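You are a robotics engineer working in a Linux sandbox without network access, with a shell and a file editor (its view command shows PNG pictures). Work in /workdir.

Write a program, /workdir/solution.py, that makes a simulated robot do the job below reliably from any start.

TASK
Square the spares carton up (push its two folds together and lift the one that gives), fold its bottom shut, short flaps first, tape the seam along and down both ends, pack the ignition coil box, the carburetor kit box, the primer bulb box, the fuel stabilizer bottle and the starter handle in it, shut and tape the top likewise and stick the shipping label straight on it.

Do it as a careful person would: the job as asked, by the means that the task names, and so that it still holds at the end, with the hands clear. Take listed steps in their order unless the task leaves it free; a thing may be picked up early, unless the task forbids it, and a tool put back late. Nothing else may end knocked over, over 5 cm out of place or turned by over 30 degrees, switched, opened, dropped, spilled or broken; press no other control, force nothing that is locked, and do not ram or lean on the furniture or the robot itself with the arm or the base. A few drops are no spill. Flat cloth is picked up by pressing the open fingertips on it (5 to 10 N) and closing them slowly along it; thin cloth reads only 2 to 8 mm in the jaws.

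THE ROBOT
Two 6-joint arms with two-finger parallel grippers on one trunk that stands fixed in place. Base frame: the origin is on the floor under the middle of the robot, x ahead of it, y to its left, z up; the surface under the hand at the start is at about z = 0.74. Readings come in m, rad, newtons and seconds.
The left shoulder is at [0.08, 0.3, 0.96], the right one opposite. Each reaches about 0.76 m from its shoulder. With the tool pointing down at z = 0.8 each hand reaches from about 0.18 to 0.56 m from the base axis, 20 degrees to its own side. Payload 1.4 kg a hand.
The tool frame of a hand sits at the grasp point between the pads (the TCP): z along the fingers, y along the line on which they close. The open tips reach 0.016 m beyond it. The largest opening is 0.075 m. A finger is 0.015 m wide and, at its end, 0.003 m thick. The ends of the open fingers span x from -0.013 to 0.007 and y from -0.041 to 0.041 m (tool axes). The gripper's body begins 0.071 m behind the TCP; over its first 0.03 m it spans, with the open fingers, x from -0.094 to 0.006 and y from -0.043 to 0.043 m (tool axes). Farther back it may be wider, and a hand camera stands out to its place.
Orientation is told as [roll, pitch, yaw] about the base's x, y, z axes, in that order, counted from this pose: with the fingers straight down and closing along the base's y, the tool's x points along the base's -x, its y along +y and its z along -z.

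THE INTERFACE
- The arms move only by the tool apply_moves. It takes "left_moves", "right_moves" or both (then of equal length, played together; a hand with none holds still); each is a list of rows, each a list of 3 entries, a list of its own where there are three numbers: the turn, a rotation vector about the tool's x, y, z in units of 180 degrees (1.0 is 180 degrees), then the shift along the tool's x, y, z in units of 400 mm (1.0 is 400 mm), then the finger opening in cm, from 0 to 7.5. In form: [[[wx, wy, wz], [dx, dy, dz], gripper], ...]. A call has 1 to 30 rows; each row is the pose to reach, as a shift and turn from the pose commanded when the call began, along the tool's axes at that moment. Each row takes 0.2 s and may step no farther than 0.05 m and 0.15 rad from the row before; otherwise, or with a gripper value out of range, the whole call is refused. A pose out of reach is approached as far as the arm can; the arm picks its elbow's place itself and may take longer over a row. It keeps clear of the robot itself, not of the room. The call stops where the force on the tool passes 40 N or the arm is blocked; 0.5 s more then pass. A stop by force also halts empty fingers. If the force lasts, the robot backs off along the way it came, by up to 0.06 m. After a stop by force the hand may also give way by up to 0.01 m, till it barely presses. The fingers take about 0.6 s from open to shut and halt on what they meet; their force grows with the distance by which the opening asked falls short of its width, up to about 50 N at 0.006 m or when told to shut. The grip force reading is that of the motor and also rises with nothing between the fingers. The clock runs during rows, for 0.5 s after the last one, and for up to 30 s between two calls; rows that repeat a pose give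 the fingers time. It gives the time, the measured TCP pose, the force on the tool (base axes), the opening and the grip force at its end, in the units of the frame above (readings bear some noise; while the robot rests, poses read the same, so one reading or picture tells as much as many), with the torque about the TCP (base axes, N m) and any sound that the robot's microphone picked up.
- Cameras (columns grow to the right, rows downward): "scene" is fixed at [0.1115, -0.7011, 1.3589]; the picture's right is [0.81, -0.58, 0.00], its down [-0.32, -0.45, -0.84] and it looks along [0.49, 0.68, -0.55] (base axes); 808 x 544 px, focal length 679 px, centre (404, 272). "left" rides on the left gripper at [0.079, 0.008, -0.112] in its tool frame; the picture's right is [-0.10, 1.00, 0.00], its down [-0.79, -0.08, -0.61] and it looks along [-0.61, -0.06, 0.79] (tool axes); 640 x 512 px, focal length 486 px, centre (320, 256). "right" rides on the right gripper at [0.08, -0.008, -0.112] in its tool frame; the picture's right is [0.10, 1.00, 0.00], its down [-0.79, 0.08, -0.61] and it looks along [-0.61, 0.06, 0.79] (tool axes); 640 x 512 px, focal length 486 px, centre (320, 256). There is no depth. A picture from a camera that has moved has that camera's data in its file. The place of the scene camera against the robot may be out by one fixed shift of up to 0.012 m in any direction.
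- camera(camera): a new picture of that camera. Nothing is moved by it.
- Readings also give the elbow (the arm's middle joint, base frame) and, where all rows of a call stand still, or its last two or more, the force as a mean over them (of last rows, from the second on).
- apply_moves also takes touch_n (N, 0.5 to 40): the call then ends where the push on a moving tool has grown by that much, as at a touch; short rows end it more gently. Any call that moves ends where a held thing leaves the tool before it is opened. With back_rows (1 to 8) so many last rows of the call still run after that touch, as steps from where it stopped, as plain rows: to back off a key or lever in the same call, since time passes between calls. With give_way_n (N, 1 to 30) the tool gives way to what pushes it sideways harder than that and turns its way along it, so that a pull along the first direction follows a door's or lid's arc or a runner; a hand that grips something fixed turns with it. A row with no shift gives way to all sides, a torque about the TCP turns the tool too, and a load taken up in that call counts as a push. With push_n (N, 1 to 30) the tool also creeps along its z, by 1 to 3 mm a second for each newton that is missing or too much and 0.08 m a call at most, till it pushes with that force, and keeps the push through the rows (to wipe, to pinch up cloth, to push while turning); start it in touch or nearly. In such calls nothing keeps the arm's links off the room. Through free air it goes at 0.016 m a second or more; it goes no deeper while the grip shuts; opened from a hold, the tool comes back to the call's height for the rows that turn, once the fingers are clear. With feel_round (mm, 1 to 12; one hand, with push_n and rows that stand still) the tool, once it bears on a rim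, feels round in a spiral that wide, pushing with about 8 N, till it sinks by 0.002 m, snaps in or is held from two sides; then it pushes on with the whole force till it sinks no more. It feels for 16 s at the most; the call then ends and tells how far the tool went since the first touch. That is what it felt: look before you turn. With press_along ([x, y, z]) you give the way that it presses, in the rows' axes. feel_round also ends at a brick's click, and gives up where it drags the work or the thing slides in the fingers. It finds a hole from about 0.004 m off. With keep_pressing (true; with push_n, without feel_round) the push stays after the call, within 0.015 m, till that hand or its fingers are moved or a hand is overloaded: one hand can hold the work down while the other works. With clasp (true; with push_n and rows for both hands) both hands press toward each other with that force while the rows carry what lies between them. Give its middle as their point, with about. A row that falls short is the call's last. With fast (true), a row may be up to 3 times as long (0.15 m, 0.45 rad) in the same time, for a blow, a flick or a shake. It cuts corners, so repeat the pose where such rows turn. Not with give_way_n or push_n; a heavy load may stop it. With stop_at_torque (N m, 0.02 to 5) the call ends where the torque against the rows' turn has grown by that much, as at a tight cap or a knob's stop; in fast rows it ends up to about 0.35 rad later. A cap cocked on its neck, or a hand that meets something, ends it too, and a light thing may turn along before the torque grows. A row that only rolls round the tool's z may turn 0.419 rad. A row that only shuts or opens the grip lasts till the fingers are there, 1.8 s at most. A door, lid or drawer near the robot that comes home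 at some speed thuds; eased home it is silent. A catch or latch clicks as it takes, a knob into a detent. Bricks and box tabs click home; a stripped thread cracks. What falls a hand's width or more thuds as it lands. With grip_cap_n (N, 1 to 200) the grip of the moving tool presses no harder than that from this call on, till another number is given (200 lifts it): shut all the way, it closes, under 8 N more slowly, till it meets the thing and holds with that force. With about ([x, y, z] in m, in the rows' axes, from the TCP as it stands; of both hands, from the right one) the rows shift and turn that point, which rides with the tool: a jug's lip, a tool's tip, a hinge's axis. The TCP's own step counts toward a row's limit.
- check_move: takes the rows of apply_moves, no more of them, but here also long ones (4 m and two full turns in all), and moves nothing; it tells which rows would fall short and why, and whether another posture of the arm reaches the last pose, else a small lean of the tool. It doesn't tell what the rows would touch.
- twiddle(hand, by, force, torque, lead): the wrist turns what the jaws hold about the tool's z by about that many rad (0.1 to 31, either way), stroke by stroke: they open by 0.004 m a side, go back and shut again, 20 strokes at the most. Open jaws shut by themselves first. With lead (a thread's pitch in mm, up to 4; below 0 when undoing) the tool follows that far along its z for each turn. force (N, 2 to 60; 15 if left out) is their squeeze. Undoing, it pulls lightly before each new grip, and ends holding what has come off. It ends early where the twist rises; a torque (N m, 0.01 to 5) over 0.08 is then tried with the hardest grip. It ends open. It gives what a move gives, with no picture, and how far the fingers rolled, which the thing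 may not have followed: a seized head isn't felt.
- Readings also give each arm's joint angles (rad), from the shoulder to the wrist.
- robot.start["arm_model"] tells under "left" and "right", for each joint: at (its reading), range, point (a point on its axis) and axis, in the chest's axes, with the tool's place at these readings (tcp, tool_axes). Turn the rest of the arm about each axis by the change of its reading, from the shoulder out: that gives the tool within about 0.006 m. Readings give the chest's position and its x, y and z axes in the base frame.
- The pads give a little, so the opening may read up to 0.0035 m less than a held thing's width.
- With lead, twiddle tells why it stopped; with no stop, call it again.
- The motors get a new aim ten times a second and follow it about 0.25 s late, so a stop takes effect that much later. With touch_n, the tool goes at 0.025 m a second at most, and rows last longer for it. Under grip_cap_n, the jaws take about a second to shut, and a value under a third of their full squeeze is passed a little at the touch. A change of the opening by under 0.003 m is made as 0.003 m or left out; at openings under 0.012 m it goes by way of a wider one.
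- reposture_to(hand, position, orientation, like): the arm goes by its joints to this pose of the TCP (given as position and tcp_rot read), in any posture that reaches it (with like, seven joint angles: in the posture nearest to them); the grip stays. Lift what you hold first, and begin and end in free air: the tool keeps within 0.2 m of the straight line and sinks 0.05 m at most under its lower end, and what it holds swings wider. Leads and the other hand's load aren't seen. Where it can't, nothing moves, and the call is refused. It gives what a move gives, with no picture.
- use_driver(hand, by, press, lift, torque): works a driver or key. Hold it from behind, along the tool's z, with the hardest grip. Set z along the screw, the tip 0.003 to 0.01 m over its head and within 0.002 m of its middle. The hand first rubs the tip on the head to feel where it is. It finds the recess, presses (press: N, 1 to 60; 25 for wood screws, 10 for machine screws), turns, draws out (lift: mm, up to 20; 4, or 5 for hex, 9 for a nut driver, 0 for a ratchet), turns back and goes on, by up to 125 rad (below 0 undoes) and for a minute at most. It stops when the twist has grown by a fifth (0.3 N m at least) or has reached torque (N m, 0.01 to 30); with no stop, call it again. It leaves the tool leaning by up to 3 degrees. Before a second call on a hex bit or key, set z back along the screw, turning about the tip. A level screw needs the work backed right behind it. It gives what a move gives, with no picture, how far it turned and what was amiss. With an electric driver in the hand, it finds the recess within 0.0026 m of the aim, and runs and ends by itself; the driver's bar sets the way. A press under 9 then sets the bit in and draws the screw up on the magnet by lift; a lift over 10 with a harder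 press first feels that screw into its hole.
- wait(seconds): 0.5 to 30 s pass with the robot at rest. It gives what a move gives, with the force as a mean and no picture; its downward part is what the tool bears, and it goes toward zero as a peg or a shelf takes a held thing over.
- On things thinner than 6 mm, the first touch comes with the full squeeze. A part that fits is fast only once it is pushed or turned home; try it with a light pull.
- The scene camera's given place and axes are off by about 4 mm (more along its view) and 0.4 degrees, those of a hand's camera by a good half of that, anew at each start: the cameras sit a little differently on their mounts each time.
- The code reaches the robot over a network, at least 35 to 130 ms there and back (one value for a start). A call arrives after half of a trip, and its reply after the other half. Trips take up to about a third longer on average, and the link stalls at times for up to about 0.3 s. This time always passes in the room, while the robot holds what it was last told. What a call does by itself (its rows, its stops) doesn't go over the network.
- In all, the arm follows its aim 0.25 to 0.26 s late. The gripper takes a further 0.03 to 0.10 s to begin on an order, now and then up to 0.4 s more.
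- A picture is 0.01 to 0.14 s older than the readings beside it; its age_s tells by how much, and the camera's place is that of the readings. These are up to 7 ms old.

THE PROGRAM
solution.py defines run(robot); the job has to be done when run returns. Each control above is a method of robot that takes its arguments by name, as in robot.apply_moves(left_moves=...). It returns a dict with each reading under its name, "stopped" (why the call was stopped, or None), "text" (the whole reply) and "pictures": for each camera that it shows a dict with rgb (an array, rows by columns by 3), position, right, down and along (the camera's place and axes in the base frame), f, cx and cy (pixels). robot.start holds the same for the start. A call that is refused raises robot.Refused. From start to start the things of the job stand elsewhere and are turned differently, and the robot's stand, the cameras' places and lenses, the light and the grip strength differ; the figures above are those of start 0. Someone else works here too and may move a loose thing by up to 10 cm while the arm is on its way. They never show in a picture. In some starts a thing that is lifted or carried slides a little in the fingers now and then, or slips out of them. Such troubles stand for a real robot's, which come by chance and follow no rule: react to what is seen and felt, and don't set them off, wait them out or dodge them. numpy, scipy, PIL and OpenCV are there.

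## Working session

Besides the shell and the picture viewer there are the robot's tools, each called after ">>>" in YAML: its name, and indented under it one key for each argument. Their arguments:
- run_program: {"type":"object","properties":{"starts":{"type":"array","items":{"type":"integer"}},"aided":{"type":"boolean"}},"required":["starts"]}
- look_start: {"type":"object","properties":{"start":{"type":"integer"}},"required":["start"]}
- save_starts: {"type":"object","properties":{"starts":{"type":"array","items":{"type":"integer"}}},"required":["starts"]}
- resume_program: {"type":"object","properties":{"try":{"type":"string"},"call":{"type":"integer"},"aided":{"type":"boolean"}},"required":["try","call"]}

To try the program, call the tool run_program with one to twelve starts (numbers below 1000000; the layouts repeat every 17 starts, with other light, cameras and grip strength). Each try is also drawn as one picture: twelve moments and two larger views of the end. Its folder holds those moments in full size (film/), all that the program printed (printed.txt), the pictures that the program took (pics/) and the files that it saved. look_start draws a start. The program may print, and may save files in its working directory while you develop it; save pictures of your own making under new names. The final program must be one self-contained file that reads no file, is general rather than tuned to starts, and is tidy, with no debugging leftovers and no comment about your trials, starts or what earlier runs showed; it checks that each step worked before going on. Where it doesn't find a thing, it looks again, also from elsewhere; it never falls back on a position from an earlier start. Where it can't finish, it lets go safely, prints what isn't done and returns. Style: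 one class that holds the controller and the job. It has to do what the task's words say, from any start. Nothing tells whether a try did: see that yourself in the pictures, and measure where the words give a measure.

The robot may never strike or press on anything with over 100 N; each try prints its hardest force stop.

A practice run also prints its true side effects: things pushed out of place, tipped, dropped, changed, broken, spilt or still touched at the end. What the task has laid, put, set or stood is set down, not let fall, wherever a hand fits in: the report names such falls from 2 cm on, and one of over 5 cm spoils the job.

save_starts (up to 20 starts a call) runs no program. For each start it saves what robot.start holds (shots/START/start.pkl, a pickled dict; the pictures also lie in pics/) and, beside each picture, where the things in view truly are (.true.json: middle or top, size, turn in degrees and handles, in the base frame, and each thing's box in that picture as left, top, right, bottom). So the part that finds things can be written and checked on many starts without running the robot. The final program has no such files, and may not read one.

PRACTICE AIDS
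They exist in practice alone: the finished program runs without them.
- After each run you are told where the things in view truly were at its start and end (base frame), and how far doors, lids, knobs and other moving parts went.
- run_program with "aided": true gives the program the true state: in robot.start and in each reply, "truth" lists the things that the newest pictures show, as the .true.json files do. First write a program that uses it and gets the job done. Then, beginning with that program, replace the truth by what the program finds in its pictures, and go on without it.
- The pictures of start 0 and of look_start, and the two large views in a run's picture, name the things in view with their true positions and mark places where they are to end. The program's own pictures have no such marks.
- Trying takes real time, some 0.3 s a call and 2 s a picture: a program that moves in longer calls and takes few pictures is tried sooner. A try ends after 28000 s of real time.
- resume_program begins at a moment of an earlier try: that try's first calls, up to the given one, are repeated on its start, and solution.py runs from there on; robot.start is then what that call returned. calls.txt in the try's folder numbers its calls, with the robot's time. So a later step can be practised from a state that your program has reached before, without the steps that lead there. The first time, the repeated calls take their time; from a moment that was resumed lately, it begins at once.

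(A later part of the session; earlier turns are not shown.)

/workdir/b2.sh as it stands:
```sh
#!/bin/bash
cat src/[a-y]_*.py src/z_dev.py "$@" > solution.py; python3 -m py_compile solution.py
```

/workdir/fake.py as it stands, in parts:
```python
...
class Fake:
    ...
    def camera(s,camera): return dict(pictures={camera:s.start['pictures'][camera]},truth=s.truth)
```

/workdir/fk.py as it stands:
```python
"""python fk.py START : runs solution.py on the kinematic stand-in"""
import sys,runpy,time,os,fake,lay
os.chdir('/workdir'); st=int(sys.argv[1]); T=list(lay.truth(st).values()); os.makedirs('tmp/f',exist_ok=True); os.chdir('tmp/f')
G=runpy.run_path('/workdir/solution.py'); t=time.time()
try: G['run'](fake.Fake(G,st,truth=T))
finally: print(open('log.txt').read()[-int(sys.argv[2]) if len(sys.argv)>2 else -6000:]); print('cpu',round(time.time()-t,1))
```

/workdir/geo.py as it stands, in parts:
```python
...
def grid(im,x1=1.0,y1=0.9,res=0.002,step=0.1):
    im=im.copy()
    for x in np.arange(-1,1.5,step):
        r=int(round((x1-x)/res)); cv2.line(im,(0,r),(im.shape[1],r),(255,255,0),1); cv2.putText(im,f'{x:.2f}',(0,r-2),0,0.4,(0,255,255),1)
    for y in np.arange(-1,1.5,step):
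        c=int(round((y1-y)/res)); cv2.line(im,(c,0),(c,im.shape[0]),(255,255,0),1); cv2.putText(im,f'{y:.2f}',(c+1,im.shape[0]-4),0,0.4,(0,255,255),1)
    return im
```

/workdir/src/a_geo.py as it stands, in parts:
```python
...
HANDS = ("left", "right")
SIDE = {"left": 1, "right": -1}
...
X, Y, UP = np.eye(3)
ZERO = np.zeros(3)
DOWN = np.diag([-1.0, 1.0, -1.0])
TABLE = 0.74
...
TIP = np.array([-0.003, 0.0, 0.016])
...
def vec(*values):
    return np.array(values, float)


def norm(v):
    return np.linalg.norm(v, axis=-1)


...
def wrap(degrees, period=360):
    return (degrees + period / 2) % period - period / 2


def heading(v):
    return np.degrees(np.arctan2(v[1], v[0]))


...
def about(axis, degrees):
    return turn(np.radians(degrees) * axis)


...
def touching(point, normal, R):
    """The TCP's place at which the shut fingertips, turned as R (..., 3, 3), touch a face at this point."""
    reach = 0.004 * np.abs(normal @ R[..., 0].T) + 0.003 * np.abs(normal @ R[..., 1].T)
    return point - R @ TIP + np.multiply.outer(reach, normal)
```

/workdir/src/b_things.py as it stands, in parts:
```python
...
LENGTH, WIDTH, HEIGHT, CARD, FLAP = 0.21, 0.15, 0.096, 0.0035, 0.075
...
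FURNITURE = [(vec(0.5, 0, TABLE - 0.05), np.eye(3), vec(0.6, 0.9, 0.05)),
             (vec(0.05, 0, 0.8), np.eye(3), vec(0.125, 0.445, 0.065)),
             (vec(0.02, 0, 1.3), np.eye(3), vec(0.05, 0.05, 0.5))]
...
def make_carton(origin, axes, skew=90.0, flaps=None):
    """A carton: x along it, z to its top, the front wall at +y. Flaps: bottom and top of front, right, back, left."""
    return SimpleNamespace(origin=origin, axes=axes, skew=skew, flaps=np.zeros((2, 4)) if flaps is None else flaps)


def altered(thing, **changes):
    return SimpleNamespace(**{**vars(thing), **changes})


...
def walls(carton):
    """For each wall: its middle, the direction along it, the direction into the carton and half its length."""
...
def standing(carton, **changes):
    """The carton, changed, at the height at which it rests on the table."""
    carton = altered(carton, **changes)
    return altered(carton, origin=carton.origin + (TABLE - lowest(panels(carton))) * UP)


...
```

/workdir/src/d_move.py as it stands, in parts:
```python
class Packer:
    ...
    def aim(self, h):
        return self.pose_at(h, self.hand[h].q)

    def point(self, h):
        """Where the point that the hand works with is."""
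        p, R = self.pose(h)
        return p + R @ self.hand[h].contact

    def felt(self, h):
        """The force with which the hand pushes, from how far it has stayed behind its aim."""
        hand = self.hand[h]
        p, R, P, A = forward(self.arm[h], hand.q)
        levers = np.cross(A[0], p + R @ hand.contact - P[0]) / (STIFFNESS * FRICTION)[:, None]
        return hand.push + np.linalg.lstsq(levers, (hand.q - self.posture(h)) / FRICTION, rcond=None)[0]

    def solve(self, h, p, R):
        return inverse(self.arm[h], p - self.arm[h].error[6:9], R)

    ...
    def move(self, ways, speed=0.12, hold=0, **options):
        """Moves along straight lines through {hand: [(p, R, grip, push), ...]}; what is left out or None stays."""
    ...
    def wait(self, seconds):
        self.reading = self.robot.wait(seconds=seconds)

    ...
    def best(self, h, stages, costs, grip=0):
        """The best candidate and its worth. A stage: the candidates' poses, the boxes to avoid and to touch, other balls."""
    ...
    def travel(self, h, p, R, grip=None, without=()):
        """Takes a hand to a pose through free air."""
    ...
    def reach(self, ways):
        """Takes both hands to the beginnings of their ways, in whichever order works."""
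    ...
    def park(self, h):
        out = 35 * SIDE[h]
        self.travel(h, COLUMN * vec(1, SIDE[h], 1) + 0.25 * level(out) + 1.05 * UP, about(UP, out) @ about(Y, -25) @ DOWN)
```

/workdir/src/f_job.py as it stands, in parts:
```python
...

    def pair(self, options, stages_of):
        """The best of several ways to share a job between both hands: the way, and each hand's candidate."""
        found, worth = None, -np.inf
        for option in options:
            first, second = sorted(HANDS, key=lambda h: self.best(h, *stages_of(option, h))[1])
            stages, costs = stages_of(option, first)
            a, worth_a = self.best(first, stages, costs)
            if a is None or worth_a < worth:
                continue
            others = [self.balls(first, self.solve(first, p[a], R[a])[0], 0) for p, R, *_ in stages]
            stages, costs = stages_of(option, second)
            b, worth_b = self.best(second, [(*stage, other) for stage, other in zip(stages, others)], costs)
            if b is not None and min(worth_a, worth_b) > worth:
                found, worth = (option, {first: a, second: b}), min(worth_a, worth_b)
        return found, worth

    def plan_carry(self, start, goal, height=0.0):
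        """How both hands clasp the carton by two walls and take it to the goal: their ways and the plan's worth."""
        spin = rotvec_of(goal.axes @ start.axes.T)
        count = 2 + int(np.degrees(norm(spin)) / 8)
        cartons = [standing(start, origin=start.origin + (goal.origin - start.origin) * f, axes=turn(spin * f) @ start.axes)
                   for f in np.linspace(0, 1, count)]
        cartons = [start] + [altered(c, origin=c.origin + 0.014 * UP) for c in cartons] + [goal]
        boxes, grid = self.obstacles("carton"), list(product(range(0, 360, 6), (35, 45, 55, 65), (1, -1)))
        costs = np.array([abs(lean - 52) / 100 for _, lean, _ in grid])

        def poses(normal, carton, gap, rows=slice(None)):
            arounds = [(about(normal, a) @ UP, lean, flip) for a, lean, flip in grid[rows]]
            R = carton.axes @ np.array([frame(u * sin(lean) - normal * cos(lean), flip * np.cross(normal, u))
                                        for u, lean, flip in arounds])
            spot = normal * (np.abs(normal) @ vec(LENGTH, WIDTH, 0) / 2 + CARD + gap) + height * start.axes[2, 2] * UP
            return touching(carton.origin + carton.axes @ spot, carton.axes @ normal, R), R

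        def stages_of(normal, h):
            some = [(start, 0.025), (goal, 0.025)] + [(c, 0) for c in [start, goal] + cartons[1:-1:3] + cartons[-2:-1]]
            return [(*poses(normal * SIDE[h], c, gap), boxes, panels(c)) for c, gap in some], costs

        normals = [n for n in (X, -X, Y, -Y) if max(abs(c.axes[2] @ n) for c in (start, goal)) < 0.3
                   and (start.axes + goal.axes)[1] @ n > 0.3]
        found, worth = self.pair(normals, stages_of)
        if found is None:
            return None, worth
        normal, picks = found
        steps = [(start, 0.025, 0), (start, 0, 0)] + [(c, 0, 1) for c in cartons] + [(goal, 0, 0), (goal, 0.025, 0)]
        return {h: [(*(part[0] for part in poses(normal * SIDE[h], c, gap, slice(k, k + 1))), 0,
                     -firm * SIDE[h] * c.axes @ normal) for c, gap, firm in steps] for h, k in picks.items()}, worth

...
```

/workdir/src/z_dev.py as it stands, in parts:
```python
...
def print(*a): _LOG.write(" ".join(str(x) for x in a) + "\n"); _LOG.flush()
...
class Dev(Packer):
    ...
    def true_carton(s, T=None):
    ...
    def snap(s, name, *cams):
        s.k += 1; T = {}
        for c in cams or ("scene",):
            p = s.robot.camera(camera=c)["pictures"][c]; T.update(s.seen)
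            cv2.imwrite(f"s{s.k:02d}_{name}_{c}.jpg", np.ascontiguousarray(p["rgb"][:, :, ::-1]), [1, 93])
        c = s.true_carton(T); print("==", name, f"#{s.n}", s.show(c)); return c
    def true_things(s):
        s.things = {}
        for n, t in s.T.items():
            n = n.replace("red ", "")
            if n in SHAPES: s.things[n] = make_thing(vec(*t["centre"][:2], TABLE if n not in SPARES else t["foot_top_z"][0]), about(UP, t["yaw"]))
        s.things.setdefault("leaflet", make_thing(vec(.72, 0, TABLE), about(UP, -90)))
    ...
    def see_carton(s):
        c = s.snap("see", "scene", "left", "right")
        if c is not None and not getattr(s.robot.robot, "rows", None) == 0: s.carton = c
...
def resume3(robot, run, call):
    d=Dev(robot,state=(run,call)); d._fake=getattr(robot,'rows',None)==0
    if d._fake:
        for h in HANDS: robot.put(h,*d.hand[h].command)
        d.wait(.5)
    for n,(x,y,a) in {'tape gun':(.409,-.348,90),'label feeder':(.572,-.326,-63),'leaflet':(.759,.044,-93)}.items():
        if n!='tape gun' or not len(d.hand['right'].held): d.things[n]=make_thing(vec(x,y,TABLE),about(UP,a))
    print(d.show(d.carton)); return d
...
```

View /workdir/v/a.png

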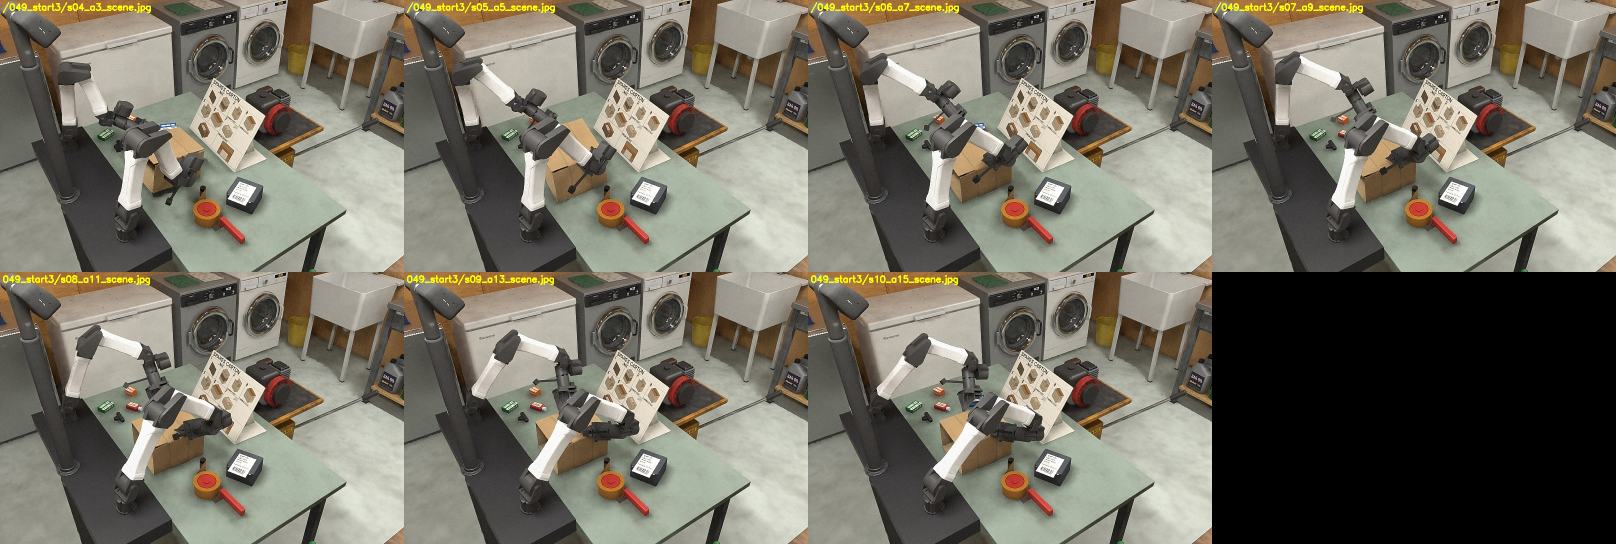

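```bash
cd /workdir && python3 - <<'E'
p='src/f_job.py'; s=open(p).read()
s=s.replace('''    def pair(self, options, stages_of):''','''    def pair(self, options, stages_of, grip):''')
s=s.replace('''self.best(h, *stages_of(option, h))[1])''','''self.best(h, *stages_of(option, h), grip)[1])''')
s=s.replace('''self.best(first, stages, costs)''','''self.best(first, stages, costs, grip)''')
s=s.replace('''self.solve(first, p[a], R[a])[0], 0) for''','''self.solve(first, p[a], R[a])[0], grip) for''')
s=s.replace('''zip(stages, others)], costs)''','''zip(stages, others)], costs, grip)''')
s=s.replace('''def plan_carry(self, start, goal, height=0.0):''','''def plan_carry(self, start, goal, height=0.0, grip=0, leans=(35, 45, 55, 65)):''')
s=s.replace('''range(0, 360, 6), (35, 45, 55, 65), (1, -1)''','''range(0, 360, 6), leans, (1, -1)''')
s=s.replace('''flip * np.cross(normal, u))
                                        for''','''flip * (normal if grip else np.cross(normal, u)))
                                        for''')
s=s.replace("self.pair(normals, stages_of)","self.pair(normals, stages_of, grip)")
s=s.replace('''slice(k, k + 1))), 0,
''','''slice(k, k + 1))), grip,
''')
s=s.replace("        normal, picks = found\n","        normal, picks = found\n        print('    clasp', normal, {h: grid[k] for h, k in picks.items()}, round(worth, 2))\n")
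open(p,'w').write(s)
E
cat > tmp/dbg2.py <<'E'
def run(robot):
    d=resume3(robot,'048_start3',33); c=d.carton
    for x in (.33,.36,.39):
      d.place=vec(x,0,0); c=standing(c,origin=d.place)
      for tip in (-90,90):
        for c0 in (c,standing(c,axes=c.axes@about(X,-90))):
          goal=standing(c0,axes=c0.axes@about(X,tip)); print(x,tip,'lying' if c0 is c else 'standing')
          for grip in (0,5): d.plan_carry(c0,goal,grip=grip,leans=(15,25,35,45,55,65))
E
./b2.sh tmp/dbg2.py && python3 fk.py 3 4000 2>&1 | cut -c1-250 | sed 's/array//g;s/np.float64//g'
```

```text
at [0.389 0.001 0.819] x -90.2 z [ 1. -0.  0.] skew 87 bot [? 0 0 0] top [? 0 ? 0]
0.33 -90 lying
    clasp [-1. -0. -0.] {'right': (318, 35, -1), 'left': (42, 35, 1)} 0.93
    clasp [-1. -0. -0.] {'right': (306, 35, -1), 'left': (42, 35, -1)} 0.45
0.33 -90 standing
    clasp [-1. -0. -0.] {'right': (54, 45, -1), 'left': (306, 35, 1)} 0.09
    clasp [-1. -0. -0.] {'right': (36, 25, 1), 'left': (318, 45, -1)} 0.2
0.33 90 lying
    clasp [-1. -0. -0.] {'right': (234, 45, -1), 'left': (126, 35, 1)} 0.09
    clasp [-1. -0. -0.] {'right': (216, 25, 1), 'left': (138, 45, -1)} 0.2
0.33 90 standing
    clasp [-1. -0. -0.] {'right': (318, 35, -1), 'left': (42, 35, 1)} 0.93
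    clasp [-1. -0. -0.] {'right': (306, 35, -1), 'left': (42, 35, -1)} 0.45
0.36 -90 lying
    clasp [-1. -0. -0.] {'right': (324, 35, -1), 'left': (36, 35, 1)} 0.94
    clasp [-1. -0. -0.] {'right': (318, 35, 1), 'left': (36, 45, -1)} 0.21
0.36 -90 standing
    clasp [-1. -0. -0.] {'right': (60, 45, -1), 'left': (300, 45, 1)} 0.73
    clasp [-1. -0. -0.] {'right': (60, 45, -1), 'left': (312, 45, -1)} 0.06
0.36 90 lying
    clasp [-1. -0. -0.] {'right': (240, 45, -1), 'left': (126, 45, 1)} 0.65
    clasp [-1. -0. -0.] {'right': (240, 45, -1), 'left': (126, 45, -1)} 0.07
0.36 90 standing
    clasp [-1. -0. -0.] {'right': (324, 35, -1), 'left': (36, 35, 1)} 0.94
    clasp [-1. -0. -0.] {'right': (318, 35, 1), 'left': (36, 45, -1)} 0.21
0.39 -90 lying
    clasp [-1. -0. -0.] {'right': (324, 35, -1), 'left': (24, 55, 1)} 0.94
    clasp [-1. -0. -0.] {'right': (324, 35, 1), 'left': (36, 35, -1)} 0.31
0.39 -90 standing
    clasp [-1. -0. -0.] {'right': (66, 45, -1), 'left': (294, 55, 1)} 0.89
    clasp [-1. -0. -0.] {'right': (66, 55, -1), 'left': (300, 55, -1)} 0.04
0.39 90 lying
    clasp [-1. -0. -0.] {'right': (252, 35, -1), 'left': (114, 55, 1)} 0.78
    clasp [-1. -0. -0.] {'right': (246, 45, -1), 'left': (120, 55, -1)} -0.04
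0.39 90 standing
    clasp [-1. -0. -0.] {'right': (324, 35, -1), 'left': (24, 55, 1)} 0.94
    clasp [-1. -0. -0.] {'right': (324, 35, 1), 'left': (36, 35, -1)} 0.31

cpu 41.8
```

```bash
cd /workdir && cat > e28.py <<'E'
def run(robot):
    d=resume3(robot,'048_start3',33); d.place=vec(.39,0,0)
    for i,(sq,grip) in enumerate([(7,0),(7,0),(7,0),(4.5,0),(4.5,0),(11,0),(11,0),(6,5),(6,5),(6,5)]):
        c=d.carton; tip=-90 if abs(c.axes[2,2])<.5 else 90
        if c.axes[0,2]<-.5: tip=90
        goal=standing(c,origin=d.place,axes=about(UP,wrap(90-heading(c.axes[:,0]),180))@c.axes@about(X,tip))
        ways,w=d.plan_carry(c,goal,grip=grip)
        if ways is None: print('none'); continue
        ways={h:[(p,R,g,f*sq) for p,R,g,f in way] for h,way in ways.items()}
        try: d.reach(ways)
        except RuntimeError as e: print(e); continue
        d.move({h:way[1:3] for h,way in ways.items()},speed=.05,hold=1)
        d.move({h:way[3:9] for h,way in ways.items()},speed=.1)
        print('TRIAL',i,sq,grip,tip,'gap',round(norm(d.point('left')-d.point('right')),4),[(d.felt(h)).round(1) for h in HANDS]); d.snap('mid')
        d.move({h:way[9:-3] for h,way in ways.items()},speed=.1)
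        d.move({h:way[-3:] for h,way in ways.items()},speed=.05)
        d.carton=goal; d.see_carton()
E
./b2.sh e28.py && python3 fk.py 3 400 2>&1 | cut -c1-150
```

```text
.97 0.23 0.  ] skew 2 bot [0 0 0 0] top [? ? 0 ?]
    clasp [-1. -0. -0.] {'right': (324, 35, 1), 'left': (36, 35, -1)} 0.31
TRIAL 9 6 5 90 gap 0.1894 [array([-0.7,  1.5,  0.8]), array([-0.3, -0.3,  0.6])]
== mid #129 at [0.357 0.123 0.819] x -76.5 z [0.97 0.23 0.  ] skew 2 bot [0 0 0 0] top [? ? 0 ?]
== see #134 at [0.357 0.123 0.819] x -76.5 z [0.97 0.23 0.  ] skew 2 bot [0 0 0 0] top [? ? 0 ?]

cpu 13.4
```

>>> resume_program:
  try: "048_start3"
  call: 33
  aided: true

```text
start 3: the program ran to its end; ended at 77 s after 10 calls; force stops 0; side effects: spares carton back is still touched; picture: runs/050_start3/film.png
truly, at the start (base frame, m): spares carton middle [0.357, 0.124, 0.742], turned -76.0 degrees; ignition coil box middle [0.568, 0.298, 0.758], turned -24.0 degrees; spares carton inside top [0.316, 0.114, 0.818], turned -76.0 degrees; carburetor kit box middle [0.275, 0.443, 0.752], turned 23.0 degrees; primer bulb box middle [0.443, 0.494, 0.756], turned -74.0 degrees; fuel stabilizer bottle middle [0.397, 0.355, 0.753], turned -61.0 degrees; starter handle middle [0.289, 0.322, 0.75], turned -93.0 degrees; shipping label middle [0.549, -0.338, 0.815], turned -63.0 degrees; spares carton back bottom flap middle [0.308, -0.042, 0.751], turned to 0.0 degrees (shut 90.0, open 0.0); spares carton right bottom flap middle [0.319, -0.071, 0.744], turned to -0.0 degrees (shut 90.0, open 0.0); spares carton front bottom flap middle [0.273, 0.103, 0.742], turned to 0.0 degrees (shut 90.0, open 0.0); spares carton back wall middle [0.392, -0.022, 0.751], turned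 to 178.0 degrees (shut 90.0, open 0.0); spares carton left bottom flap middle [0.27, 0.134, 0.748], turned to 0.0 degrees (shut 90.0, open 0.0); spares carton right wall middle [0.399, -0.052, 0.744], turned to 2.0 degrees (shut 90.0, open 0.0); spares carton left wall middle [0.35, 0.153, 0.748], turned to 2.0 degrees (shut 90.0, open 0.0); spares carton back top flap middle [0.476, -0.002, 0.751], turned to 0.0 degrees (shut 90.0, open 0.0)
truly, at the end (base frame, m): spares carton middle [0.384, -0.011, 0.742], turned -92.0 degrees; ignition coil box middle [0.568, 0.298, 0.758], turned -24.0 degrees; carburetor kit box middle [0.275, 0.443, 0.752], turned 23.0 degrees; primer bulb box middle [0.443, 0.494, 0.756], turned -74.0 degrees; fuel stabilizer bottle middle [0.397, 0.355, 0.753], turned -61.0 degrees; starter handle middle [0.289, 0.322, 0.75], turned -93.0 degrees; shipping label middle [0.549, -0.338, 0.815], turned -63.0 degrees; spares carton back wall middle [0.383, -0.064, 0.886], turned to 110.7 degrees (shut 90.0, open 0.0); spares carton right wall middle [0.38, -0.145, 0.814], turned to 69.3 degrees (shut 90.0, open 0.0); spares carton left wall middle [0.386, 0.069, 0.815], turned to 69.3 degrees (shut 90.0, open 0.0); spares carton back top flap middle [0.469, -0.067, 0.885], turned to 0.1 degrees (shut 90.0, open 0.0); spares carton right top flap middle [0.463, -0.147, 0.813], turned to 0.0 degrees (shut 90.0, open 0.0); spares carton left bottom flap middle [0.304, 0.071, 0.816], turned to 0.0 degrees (shut 90.0, open 0.0); spares carton left top flap middle [0.469, 0.066, 0.814], turned to 0.0 degrees (shut 90.0, open 0.0); spares carton back bottom flap middle [0.297, -0.062, 0.887], turned to 0.1 degrees (shut 90.0, open 0.0); spares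 carton right bottom flap middle [0.298, -0.142, 0.814], turned to 0.0 degrees (shut 90.0, open 0.0)
truly, parts that move: spares carton back bottom flap turns from 90 (shut) to 0 (open) degrees: 0 at the start, 0 to 0.1 on the way, 0.1 at the end; spares carton right bottom flap turns from 90 (shut) to 0 (open) degrees: -0 at the start, -0 to -0 on the way, 0 at the end; spares carton front bottom flap turns from 90 (shut) to 0 (open) degrees: 0 at the start, 0 to 1.1 on the way, 0.9 at the end; spares carton back wall turns from 90 (shut) to 0 (open) degrees: 178 at the start, 92 to 178 on the way, 110.7 at the end; spares carton left bottom flap turns from 90 (shut) to 0 (open) degrees: 0 at the start, 0 to 0 on the way, 0 at the end; spares carton right wall turns from 90 (shut) to 0 (open) degrees: 2 at the start, 2 to 88 on the way, 69.3 at the end; spares carton left wall turns from 90 (shut) to 0 (open) degrees: 2 at the start, 2 to 88 on the way, 69.3 at the end; spares carton back top flap turns from 90 (shut) to 0 (open) degrees: 0 at the start, 0 to 0.1 on the way, 0.1 at the end
```

```bash
cd /workdir && cat runs/050_start3/log.txt | sed 's/array//g;s/ bot .*//' | cut -c1-150
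```

```text
at [0.389 0.001 0.819] x -90.2 z [ 1. -0.  0.] skew 87
    clasp [-1. -0. -0.] {'right': (324, 35, -1), 'left': (24, 55, 1)} 0.91
TRIAL 0 7 0 -90 gap 0.1898 [([ 0.1, -1.5, -0.6]), ([-0.1,  2.7, -1.5])]
== mid #38 at [ 0.384 -0.011  0.819] x -92.1 z [ 1.   -0.04 -0.  ] skew 86
== see #43 at [ 0.384 -0.011  0.819] x -91.6 z [ 1.   -0.03 -0.01] skew 69
none
none
none
none
none
none
none
none
none
```

```bash
cd /workdir && cat > e28.py <<'E'
def run(robot):
    d=resume3(robot,'048_start3',33); d.place=vec(.39,0,0)
    for i,(sq,grip,lean) in enumerate([(7,0,35),(7,0,55),(7,0,45),(7,0,65),(12,0,55),(4,0,35),(7,5,35)]):
        c=altered(d.carton,skew=88.); goal=standing(c,origin=d.place,axes=about(UP,wrap(90-heading(c.axes[:,0]),180))@c.axes)
        ways,w=d.plan_carry(c,goal,grip=grip,leans=(lean,))
        if ways is None: print('none'); continue
        ways={h:[(p,R,g,f*sq) for p,R,g,f in way] for h,way in ways.items()}
        try: d.reach(ways)
        except RuntimeError as e: print(e); continue
        d.move({h:way[1:3] for h,way in ways.items()},speed=.05,hold=1)
        d.move({h:[(way[4][0]+.012*UP,*way[4][1:])] for h,way in ways.items()},speed=.05)
        print('TRIAL',i,sq,grip,lean)
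        for k in range(4):
            robot_=d.robot.camera(camera='scene'); t=d.true_carton(); mid=np.mean(walls(t)[0][[1,3]],0)
            print('   t',d.reading['t'],'skew %.1f'%t.skew,'hd %.1f'%heading(t.axes[:,0]),'z',t.axes[:,2].round(2),[(1e3*(d.point(h)-walls(t)[0][j])).round(0) for h,j in (('left',3),('right',1))],[(d.felt(h)).round(1) for h in HANDS]); d.wait(1.5)
        d.move({h:way[-3:] for h,way in ways.items()},speed=.05)
        d.move({h:[(d.aim(h)[0]+.03*SIDE[h]*Y,)] for h in HANDS})
        d.carton=goal; d.see_carton()
E
./b2.sh e28.py && python3 fk.py 3 300 2>&1 | cut -c1-150
```

```text
.5,  1.3,  0.7]), array([ 0.9,  1.2, -0.2])]
   t 113.6 skew 2.0 hd -76.5 z [0.97 0.23 0.  ] [array([ 25., -56., 102.]), array([-25., -37., 109.])] [array([-0.5,  1.3,  0.7]), array([ 0.9,  1.2, 
== see #153 at [0.357 0.123 0.819] x -76.5 z [0.97 0.23 0.  ] skew 2 bot [0 0 0 0] top [? ? 0 ?]

cpu 3.1
```

>>> resume_program:
  try: "048_start3"
  call: 33
  aided: true

```text
start 3: the program ran to its end; ended at 202 s after 119 calls; force stops 0; side effects: none; picture: runs/051_start3/film.png
truly, at the start (base frame, m): spares carton middle [0.357, 0.124, 0.742], turned -76.0 degrees; ignition coil box middle [0.568, 0.298, 0.758], turned -24.0 degrees; spares carton inside top [0.316, 0.114, 0.818], turned -76.0 degrees; carburetor kit box middle [0.275, 0.443, 0.752], turned 23.0 degrees; primer bulb box middle [0.443, 0.494, 0.756], turned -74.0 degrees; fuel stabilizer bottle middle [0.397, 0.355, 0.753], turned -61.0 degrees; starter handle middle [0.289, 0.322, 0.75], turned -93.0 degrees; shipping label middle [0.549, -0.338, 0.815], turned -63.0 degrees; spares carton back bottom flap middle [0.308, -0.042, 0.751], turned to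 0.0 degrees (shut 90.0, open 0.0); spares carton right bottom flap middle [0.319, -0.071, 0.744], turned to -0.0 degrees (shut 90.0, open 0.0); spares carton front bottom flap middle [0.273, 0.103, 0.742], turned to 0.0 degrees (shut 90.0, open 0.0); spares carton back wall middle [0.392, -0.022, 0.751], turned to 178.0 degrees (shut 90.0, open 0.0); spares carton left bottom flap middle [0.27, 0.134, 0.748], turned to 0.0 degrees (shut 90.0, open 0.0); spares carton right wall middle [0.399, -0.052, 0.744], turned to 2.0 degrees (shut 90.0, open 0.0); spares carton left wall middle [0.35, 0.153, 0.748], turned to 2.0 degrees (shut 90.0, open 0.0); spares carton back top flap middle [0.476, -0.002, 0.751], turned to 0.0 degrees (shut 90.0, open 0.0)
truly, at the end (base frame, m): spares carton middle [0.396, -0.001, 0.742], turned -87.0 degrees; ignition coil box middle [0.568, 0.298, 0.758], turned -24.0 degrees; carburetor kit box middle [0.275, 0.443, 0.752], turned 23.0 degrees; primer bulb box middle [0.443, 0.494, 0.756], turned -74.0 degrees; fuel stabilizer bottle middle [0.397, 0.355, 0.753], turned -61.0 degrees; starter handle middle [0.289, 0.322, 0.75], turned -93.0 degrees; shipping label middle [0.549, -0.338, 0.815], turned -63.0 degrees; spares carton right wall middle [0.401, -0.111, 0.819], turned to 87.3 degrees (shut 90.0, open 0.0); spares carton left wall middle [0.391, 0.103, 0.819], turned to 87.3 degrees (shut 90.0, open 0.0); spares carton right bottom flap middle [0.318, -0.113, 0.818], turned to 1.4 degrees (shut 90.0, open 0.0); spares carton left bottom flap middle [0.309, 0.099, 0.819], turned to 0.0 degrees (shut 90.0, open 0.0); spares carton left top flap middle [0.474, 0.106, 0.819], turned to 0.0 degrees (shut 90.0, open 0.0); spares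 carton right top flap middle [0.483, -0.107, 0.818], turned to -0.0 degrees (shut 90.0, open 0.0); red tape gun middle [0.403, -0.347, 0.769], turned 92.0 degrees; spares carton back wall middle [0.396, -0.008, 0.895], turned to 92.7 degrees (shut 90.0, open 0.0); spares carton back bottom flap middle [0.31, -0.011, 0.895], turned to 0.0 degrees (shut 90.0, open 0.0)
truly, parts that move: spares carton back bottom flap turns from 90 (shut) to 0 (open) degrees: 0 at the start, 0 to 0 on the way, 0 at the end; spares carton right bottom flap turns from 90 (shut) to 0 (open) degrees: -0 at the start, -0 to 1.5 on the way, 1.4 at the end; spares carton front bottom flap turns from 90 (shut) to 0 (open) degrees: 0 at the start, 0 to 1.1 on the way, 1 at the end; spares carton back wall turns from 90 (shut) to 0 (open) degrees: 178 at the start, 91.3 to 178 on the way, 92.7 at the end; spares carton left bottom flap turns from 90 (shut) to 0 (open) degrees: 0 at the start, 0 to 0 on the way, 0 at the end; spares carton right wall turns from 90 (shut) to 0 (open) degrees: 2 at the start, 2 to 88.7 on the way, 87.3 at the end; spares carton left wall turns from 90 (shut) to 0 (open) degrees: 2 at the start, 2 to 88.7 on the way, 87.3 at the end; spares carton back top flap turns from 90 (shut) to 0 (open) degrees: 0 at the start, 0 to 0 on the way, 0 at the end
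```

```bash
cd /workdir && cat runs/051_start3/log.txt | sed 's/array//g;s/ bot .*//;s/  */ /g' | cut -c1-150
```

```text
at [0.389 0.001 0.819] x -90.2 z [ 1. -0. 0.] skew 87
 clasp [-1. -0. -0.] {'left': (36, 35, 1), 'right': (288, 35, -1)} 1.13
TRIAL 0 7 0 35
 t 68.3 skew 88.2 hd -89.5 z [1. 0.01 0. ] [([-0., 2., 26.]), ([-0., -2., 25.])] [([ 0.3, -5.9, 0.1]), ([-0.3, 5.6, 0.8])]
 t 70.5 skew 88.2 hd -89.5 z [ 1. 0.01 -0. ] [([-0., 1., 26.]), ([-1., -2., 25.])] [([ 0. , -5.3, 0.3]), ([-0.3, 5.6, 0.8])]
 t 72.6 skew 88.2 hd -89.5 z [ 1. 0.01 -0. ] [([-0., 1., 26.]), ([-1., -1., 25.])] [([ 0. , -5.3, 0.3]), ([-0.3, 5.6, 0.8])]
 t 74.7 skew 88.2 hd -89.4 z [ 1. 0.01 -0. ] [([-0., 1., 26.]), ([ 0., -2., 25.])] [([ 0. , -5.3, 0.3]), ([-0.3, 5.8, 0.6])]
== see #50 at [0.389 0.001 0.819] x -89.2 z [1. 0.01 0. ] skew 88
 clasp [-1. -0. -0.] {'right': (330, 55, -1), 'left': (36, 55, 1)} 0.55
TRIAL 1 7 0 55
 t 88.7 skew 87.7 hd -89.1 z [ 1. 0.02 -0.02] [([-0., 4., 1.]), ([-1., -2., 0.])] [([-0.7, -5.6, 1. ]), ([-0.4, 5.7, 0.6])]
 t 90.8 skew 87.7 hd -89.1 z [ 1. 0.02 -0.02] [([-0., 4., 1.]), ([-1., -2., -0.])] [([-0.8, -5.5, 1.1]), ([-0.4, 5.7, 0.6])]
 t 92.9 skew 87.7 hd -89.1 z [ 1. 0.01 -0.02] [([-1., 4., 0.]), ([-2., -1., -0.])] [([-0.8, -5.5, 1.1]), ([-0.7, 5.4, 0.9])]
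 t 95.0 skew 87.7 hd -89.1 z [ 1. 0.01 -0.01] [([-1., 3., 0.]), ([-1., -1., 0.])] [([-0.8, -5.5, 1.1]), ([-1. , 5.2, 1.1])]
== see #67 at [0.386 0.003 0.819] x -89.1 z [1. 0.02 0. ] skew 87
 clasp [-1. -0. -0.] {'right': (330, 45, -1), 'left': (36, 45, 1)} 0.94
TRIAL 2 7 0 45
 t 106.6 skew 87.5 hd -88.9 z [ 1. 0.02 -0. ] [([-2., 3., 1.]), ([-2., -2., -0.])] [([-0.9, -4.8, 1.3]), ([-0.6, 5.6, 0.4])]
 t 108.7 skew 87.5 hd -88.9 z [1. 0.02 0. ] [([-2., 3., 1.]), ([-2., -2., -0.])] [([-0.9, -4.8, 1.3]), ([-0.6, 5.6, 0.4])]
 t 110.9 skew 87.5 hd -88.9 z [1. 0.02 0. ] [([-2., 3., 1.]), ([-2., -2., -1.])] [([-0.9, -4.8, 1.3]), ([-0.6, 5.6, 0.4])]
 t 113.0 skew 87.5 hd -88.9 z [1. 0.02 0. ] [([-2., 3., 1.]), ([-2., -1., -0.])] [([-0.9, -4.8, 1.3]), ([-0.8, 5.4, 0.6])]
== see #84 at [0.388 0.001 0.819] x -88.9 z [1. 0.02 0. ] skew 88
 clasp [-1. -0. -0.] {'right': (312, 65, -1), 'left': (66, 65, 1)} -0.04
TRIAL 3 7 0 65
 t 126.2 skew 87.0 hd -89.7 z [ 1. 0. -0.02] [([-2., 4., 2.]), ([-2., -3., -1.])] [([-0.7, -5.5, 2.4]), ([-1.8, 4.9, 2.5])]
 t 128.3 skew 87.0 hd -89.7 z [ 1. 0.01 -0.02] [([-1., 4., 3.]), ([-2., -3., -2.])] [([-0.6, -5.8, 1.9]), ([-1.8, 4.9, 2.5])]
 t 130.4 skew 87.0 hd -89.7 z [ 1. 0. -0.02] [([-2., 3., 2.]), ([-2., -3., -2.])] [([-0.2, -5.9, 1.8]), ([-1.7, 5. , 2.5])]
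 t 132.5 skew 87.0 hd -89.7 z [ 1. 0. -0.02] [([-2., 4., 3.]), ([-2., -3., -2.])] [([-0.1, -6.3, 1.3]), ([-1.7, 5. , 2.5])]
== see #101 at [0.389 0.004 0.819] x -90.6 z [ 1. -0.01 0. ] skew 87
 clasp [-1. -0. -0.] {'right': (330, 55, -1), 'left': (36, 55, 1)} 0.55
TRIAL 4 12 0 55
 t 146.3 skew 84.3 hd -87.8 z [ 1. 0.04 -0.03] [([-3., 3., 1.]), ([-3., -3., -3.])] [([ -0.2, -10.1, 1.3]), ([-0.8, 11.3, 0.3])]
 t 148.4 skew 84.0 hd -87.6 z [ 1. 0.04 -0.02] [([-3., 3., 1.]), ([-2., -2., -3.])] [([ -0.1, -10.2, 1.3]), ([-1.1, 11. , 0.5])]
 t 150.6 skew 84.0 hd -87.6 z [ 1. 0.04 -0.03] [([-3., 3., 0.]), ([-3., -2., -2.])] [([ -0.1, -10.2, 1.3]), ([-0.7, 11.4, 0.1])]
 t 152.7 skew 83.9 hd -87.6 z [ 1. 0.04 -0.03] [([-3., 3., 1.]), ([-2., -3., -2.])] [([ -0.3, -10. , 1.4]), ([-0.6, 11.6, -0. ])]
== see #118 at [0.391 0.007 0.819] x -88.2 z [1. 0.03 0. ] skew 83
 clasp [-1. -0. -0.] {'left': (42, 35, 1), 'right': (288, 35, -1)} 1.13
TRIAL 5 4 0 35
 t 166.0 skew 76.0 hd -88.2 z [ 1. 0.03 -0. ] [([ 0., -1., 29.]), ([-6., -2., 1.])] [([-0.1, -1.6, -0.1]), ([-0.6, 1. , 1.5])]
 t 168.1 skew 75.9 hd -88.3 z [ 1. 0.03 -0. ] [([-0., -1., 29.]), ([-6., -2., 1.])] [([-0.2, -1.4, 0.1]), ([-0.6, 1. , 1.5])]
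 t 170.2 skew 75.8 hd -88.3 z [ 1. 0.03 -0. ] [([-0., -1., 29.]), ([-7., -2., 0.])] [([-0.2, -1.4, 0.1]), ([-0.6, 0.9, 1.5])]
 t 172.3 skew 75.7 hd -88.3 z [1. 0.03 0. ] [([ 1., -1., 30.]), ([-6., -2., 1.])] [([-0.2, -1.4, -0. ]), ([-0.6, 0.9, 1.5])]
== see #135 at [0.391 0.015 0.819] x -87.4 z [ 1. 0.05 -0. ] skew 76
 clasp [-1. -0. -0.] {'right': (318, 35, 1), 'left': (42, 35, -1)} 0.47
TRIAL 6 7 5 35
 t 190.2 skew 87.0 hd -86.9 z [1. 0.05 0. ] [([-0., 5., 25.]), ([-11., -4., 22.])] [([-0. , -6.2, -0. ]), ([-1.2, 5.9, 0.7])]
 t 192.4 skew 87.0 hd -86.9 z [1. 0.05 0. ] [([-0., 5., 25.]), ([-11., -4., 22.])] [([-0. , -6.2, -0. ]), ([-1.2, 5.9, 0.7])]
 t 194.5 skew 87.0 hd -86.8 z [1. 0.06 0. ] [([-1., 4., 25.]), ([-11., -5., 22.])] [([-0.2, -5.6, 0.1]), ([-0.6, 6.6, 0.2])]
 t 196.6 skew 86.9 hd -86.8 z [1. 0.06 0. ] [([-0., 4., 25.]), ([-12., -5., 22.])] [([-0.2, -5.6, 0.1]), ([-0.6, 6.6, 0.2])]
== see #152 at [ 0.396 -0.001 0.819] x -87.5 z [1. 0.04 0. ] skew 87
```

```bash
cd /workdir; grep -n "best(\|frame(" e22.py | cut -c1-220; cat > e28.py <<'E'
def run(robot):
    d=Dev(robot,cal=3); d.true_things(); t=d.T['spares carton']; A=about(UP,t['yaw'])@np.array([[1.,0,0],[0,0,1],[0,-1,0]])
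    d.carton=make_carton(vec(*t['centre'][:2],TABLE+CARD+WIDTH/2),A,2.); d.park('left'); h='right'; s=1
    for name,ax,tilts in (('+x',Y,(0,15,30,38,44,52)),('-x',Y,(-15,-30,-40)),('y',X,(15,30,38,44,52))):
      for tilt in tilts:
        c=d.carton; spot=np.mean(walls(c)[0],0)*vec(1,1,0)+(TABLE+.0115)*UP
        R=np.array([about(UP,a)@DOWN@about(ax,tilt) for a in range(0,360,15)]); P=touching(spot,UP,R)
        k,w=d.best(h,[(P+z*UP,R,FURNITURE[1:],FURNITURE[:1]) for z in (0,.03)],np.zeros(len(R)))
        if k is None: print(name,tilt,'none'); continue
        p,R=P[k],R[k]; d.travel(h,p+.025*UP,R,0); d.move({h:[(p,),(None,None,None,-8*UP)]},speed=.05,hold=1)
        a=d.point(h); s=-s; d.move({h:[(p+s*.03*X,)]},speed=.04); f=d.felt(h); b=d.point(h)
        d.move({h:[(b-R@TIP,None,None,ZERO),(b-R@TIP+.025*UP,)]},speed=.06)
        robot_=d.robot.camera(camera='scene'); T=dict(d.seen); d.robot.camera(camera='right'); T.update(d.seen); n=d.true_carton(T)
        print(name,tilt,'normal in tool',(UP@R).round(2),'tip moved',(1e3*(b-a)).round(0),'felt',f.round(1),'carton moved',(1e3*(np.mean(walls(n)[0],0)-np.mean(walls(c)[0],0))).round(0))
        if not getattr(robot,'rows',None)==0: d.carton=n
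E
./b2.sh e28.py && python3 fk.py 3 2500 2>&1 | cut -c1-70
```

```text
5:    z=u*cos(28)-UP*sin(28); R=frame(z,-np.cross(z,UP)); far=top+.057*u
9:    k,w=d.best('left',[(P+x*u+y*side+h*UP,T,boxes,panels(d.carton),o) for x,y,h,o in((0,0,0,other),(.03,0,.05,other),(-.09,.025,0,None),(-.09,-.025,0,None))],1+T[:,:,2]@unit(UP+.5*u)); print(k,w,T[k][:,2])
+x 0 normal in tool [ 0.  0. -1.] tip moved [-32.   7.   8.] felt [-0.
+x 15 normal in tool [ 0.26  0.   -0.97] tip moved [33. -0.  1.] felt 
+x 30 normal in tool [ 0.5   0.   -0.87] tip moved [-30.   2.   6.] fe
+x 38 normal in tool [ 0.62  0.   -0.79] tip moved [29.  0. -1.] felt 
+x 44 normal in tool [ 0.69  0.   -0.72] tip moved [-33.  -3.   4.] fe
+x 52 none
-x -15 normal in tool [-0.26  0.   -0.97] tip moved [33.  0.  2.] felt
-x -30 normal in tool [-0.5   0.   -0.87] tip moved [-26.   3.   8.] f
-x -40 normal in tool [-0.64  0.   -0.77] tip moved [30.  7.  1.] felt
y 15 normal in tool [ 0.   -0.26 -0.97] tip moved [-33.   7.   8.] fel
y 30 normal in tool [ 0.   -0.5  -0.87] tip moved [32.  0. -0.] felt [
y 38 normal in tool [ 0.   -0.62 -0.79] tip moved [-28.   0.   7.] fel
y 44 normal in tool [ 0.   -0.69 -0.72] tip moved [28.  3. -3.] felt [
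y 52 normal in tool [ 0.   -0.79 -0.62] tip moved [-36.  -3.   4.] fel

cpu 1.0
```

>>> run_program:
  starts: [3]
  aided: true

```text
start 3: the program ran to its end; ended at 110 s after 81 calls; force stops 0; side effects: none; picture: runs/052_start3/film.png
truly, at the start (base frame, m): spares carton middle [0.357, 0.124, 0.742], turned -76.0 degrees; ignition coil box middle [0.568, 0.298, 0.758], turned -24.0 degrees; spares carton inside top [0.316, 0.114, 0.818], turned -76.0 degrees; carburetor kit box middle [0.275, 0.443, 0.752], turned 23.0 degrees; primer bulb box middle [0.443, 0.494, 0.756], turned -74.0 degrees; fuel stabilizer bottle middle [0.397, 0.355, 0.753], turned -61.0 degrees; starter handle middle [0.289, 0.322, 0.75], turned -93.0 degrees; shipping label middle [0.549, -0.338, 0.815], turned -63.0 degrees; spares carton back bottom flap middle [0.308, -0.042, 0.751], turned to 0.0 degrees (shut 90.0, open 0.0); spares carton right bottom flap middle [0.319, -0.071, 0.744], turned to -0.0 degrees (shut 90.0, open 0.0); spares carton front bottom flap middle [0.273, 0.103, 0.742], turned to 0.0 degrees (shut 90.0, open 0.0); spares carton back wall middle [0.392, -0.022, 0.751], turned to 178.0 degrees (shut 90.0, open 0.0); spares carton left bottom flap middle [0.27, 0.134, 0.748], turned to 0.0 degrees (shut 90.0, open 0.0); spares carton right wall middle [0.399, -0.052, 0.744], turned to 2.0 degrees (shut 90.0, open 0.0); spares carton left wall middle [0.35, 0.153, 0.748], turned to 2.0 degrees (shut 90.0, open 0.0); spares carton back top flap middle [0.476, -0.002, 0.751], turned to 0.0 degrees (shut 90.0, open 0.0)
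truly, at the end (base frame, m): spares carton middle [0.377, 0.126, 0.742], turned -75.0 degrees; ignition coil box middle [0.568, 0.298, 0.758], turned -24.0 degrees; spares carton inside top [0.336, 0.115, 0.818], turned -75.0 degrees; carburetor kit box middle [0.275, 0.443, 0.752], turned 23.0 degrees; primer bulb box middle [0.443, 0.494, 0.756], turned -74.0 degrees; fuel stabilizer bottle middle [0.397, 0.355, 0.753], turned -61.0 degrees; starter handle middle [0.289, 0.322, 0.75], turned -93.0 degrees; shipping label middle [0.549, -0.338, 0.815], turned -63.0 degrees; spares carton back wall middle [0.415, -0.019, 0.751], turned to 178.0 degrees (shut 90.0, open 0.0); spares carton back bottom flap middle [0.332, -0.041, 0.751], turned to 0.0 degrees (shut 90.0, open 0.0); spares carton front bottom flap middle [0.293, 0.104, 0.742], turned to 0.0 degrees (shut 90.0, open 0.0); spares carton right wall middle [0.423, -0.048, 0.744], turned to 2.0 degrees (shut 90.0, open 0.0); spares carton left wall middle [0.369, 0.155, 0.748], turned to 2.0 degrees (shut 90.0, open 0.0); spares carton right bottom flap middle [0.343, -0.069, 0.744], turned to 0.0 degrees (shut 90.0, open 0.0); spares carton left bottom flap middle [0.289, 0.134, 0.748], turned to 0.3 degrees (shut 90.0, open 0.0); spares carton back top flap middle [0.499, 0.003, 0.751], turned to 0.0 degrees (shut 90.0, open 0.0)
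truly, parts that move: spares carton back bottom flap turns from 90 (shut) to 0 (open) degrees: 0 at the start, 0 to 0 on the way, 0 at the end; spares carton right bottom flap turns from 90 (shut) to 0 (open) degrees: -0 at the start, -0 to -0 on the way, 0 at the end; spares carton front bottom flap turns from 90 (shut) to 0 (open) degrees: 0 at the start, 0 to 0 on the way, 0 at the end; spares carton back wall turns from 90 (shut) to 0 (open) degrees: 178 at the start, 178 to 178 on the way, 178 at the end; spares carton left bottom flap turns from 90 (shut) to 0 (open) degrees: 0 at the start, 0 to 0.3 on the way, 0.3 at the end; spares carton right wall turns from 90 (shut) to 0 (open) degrees: 2 at the start, 2 to 2 on the way, 2 at the end; spares carton left wall turns from 90 (shut) to 0 (open) degrees: 2 at the start, 2 to 2 on the way, 2 at the end; spares carton back top flap turns from 90 (shut) to 0 (open) degrees: 0 at the start, 0 to 0 on the way, 0 at the end
```

```bash
cd /workdir && cat runs/052_start3/log.txt | sed 's/array//g;s/ bot .*//;s/  */ /g' | cut -c1-150
```

```text
+x 0 normal in tool [ 0. 0. -1.] tip moved [-4. 3. 1.] felt [-4.1 0.4 -8.6] carton moved [-1. -0. 0.]
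+x 15 normal in tool [ 0.26 0. -0.97] tip moved [14. -2. -0.] felt [ 5.1 -0.1 -11.9] carton moved [11. 0. 0.]
+x 30 normal in tool [ 0.5 0. -0.87] tip moved [-15. 2. 2.] felt [-3.6 -0.5 -7.1] carton moved [-15. 0. -0.]
+x 38 normal in tool [ 0.62 0. -0.79] tip moved [24. -2. -1.] felt [ 3.5 0. -9.9] carton moved [21. 0. 0.]
+x 44 normal in tool [ 0.69 0. -0.72] tip moved [-5. 2. -0.] felt [-4. 0.6 -6.2] carton moved [ 0. -0. -0.]
+x 52 none
-x -15 normal in tool [-0.26 0. -0.97] tip moved [ 2. -1. -1.] felt [ 4.7 0.3 -10.6] carton moved [ 0. -0. 0.]
-x -30 normal in tool [-0.5 0. -0.87] tip moved [-11. 1. 1.] felt [-3.6 -0.3 -6.6] carton moved [-11. -0. -0.]
-x -40 normal in tool [-0.64 0. -0.77] tip moved [19. 1. -1.] felt [ 5.3 0.1 -12.7] carton moved [16. 3. 0.]
y 15 normal in tool [ 0. -0.26 -0.97] tip moved [-14. 3. 2.] felt [-3.5 -0.2 -6.5] carton moved [-12. -0. -0.]
y 30 normal in tool [ 0. -0.5 -0.87] tip moved [19. -2. -1.] felt [ 4.8 0.2 -11.5] carton moved [17. 1. 0.]
y 38 normal in tool [ 0. -0.62 -0.79] tip moved [-20. -2. 1.] felt [-3. -0.4 -6.6] carton moved [-19. -4. -0.]
y 44 normal in tool [ 0. -0.69 -0.72] tip moved [27. 2. -1.] felt [ 3. -0. -9.8] carton moved [25. 4. -0.]
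y 52 normal in tool [ 0. -0.79 -0.62] tip moved [-24. -4. 2.] felt [-1. -0.1 -7.9] carton moved [-11. -2. -0.]
```

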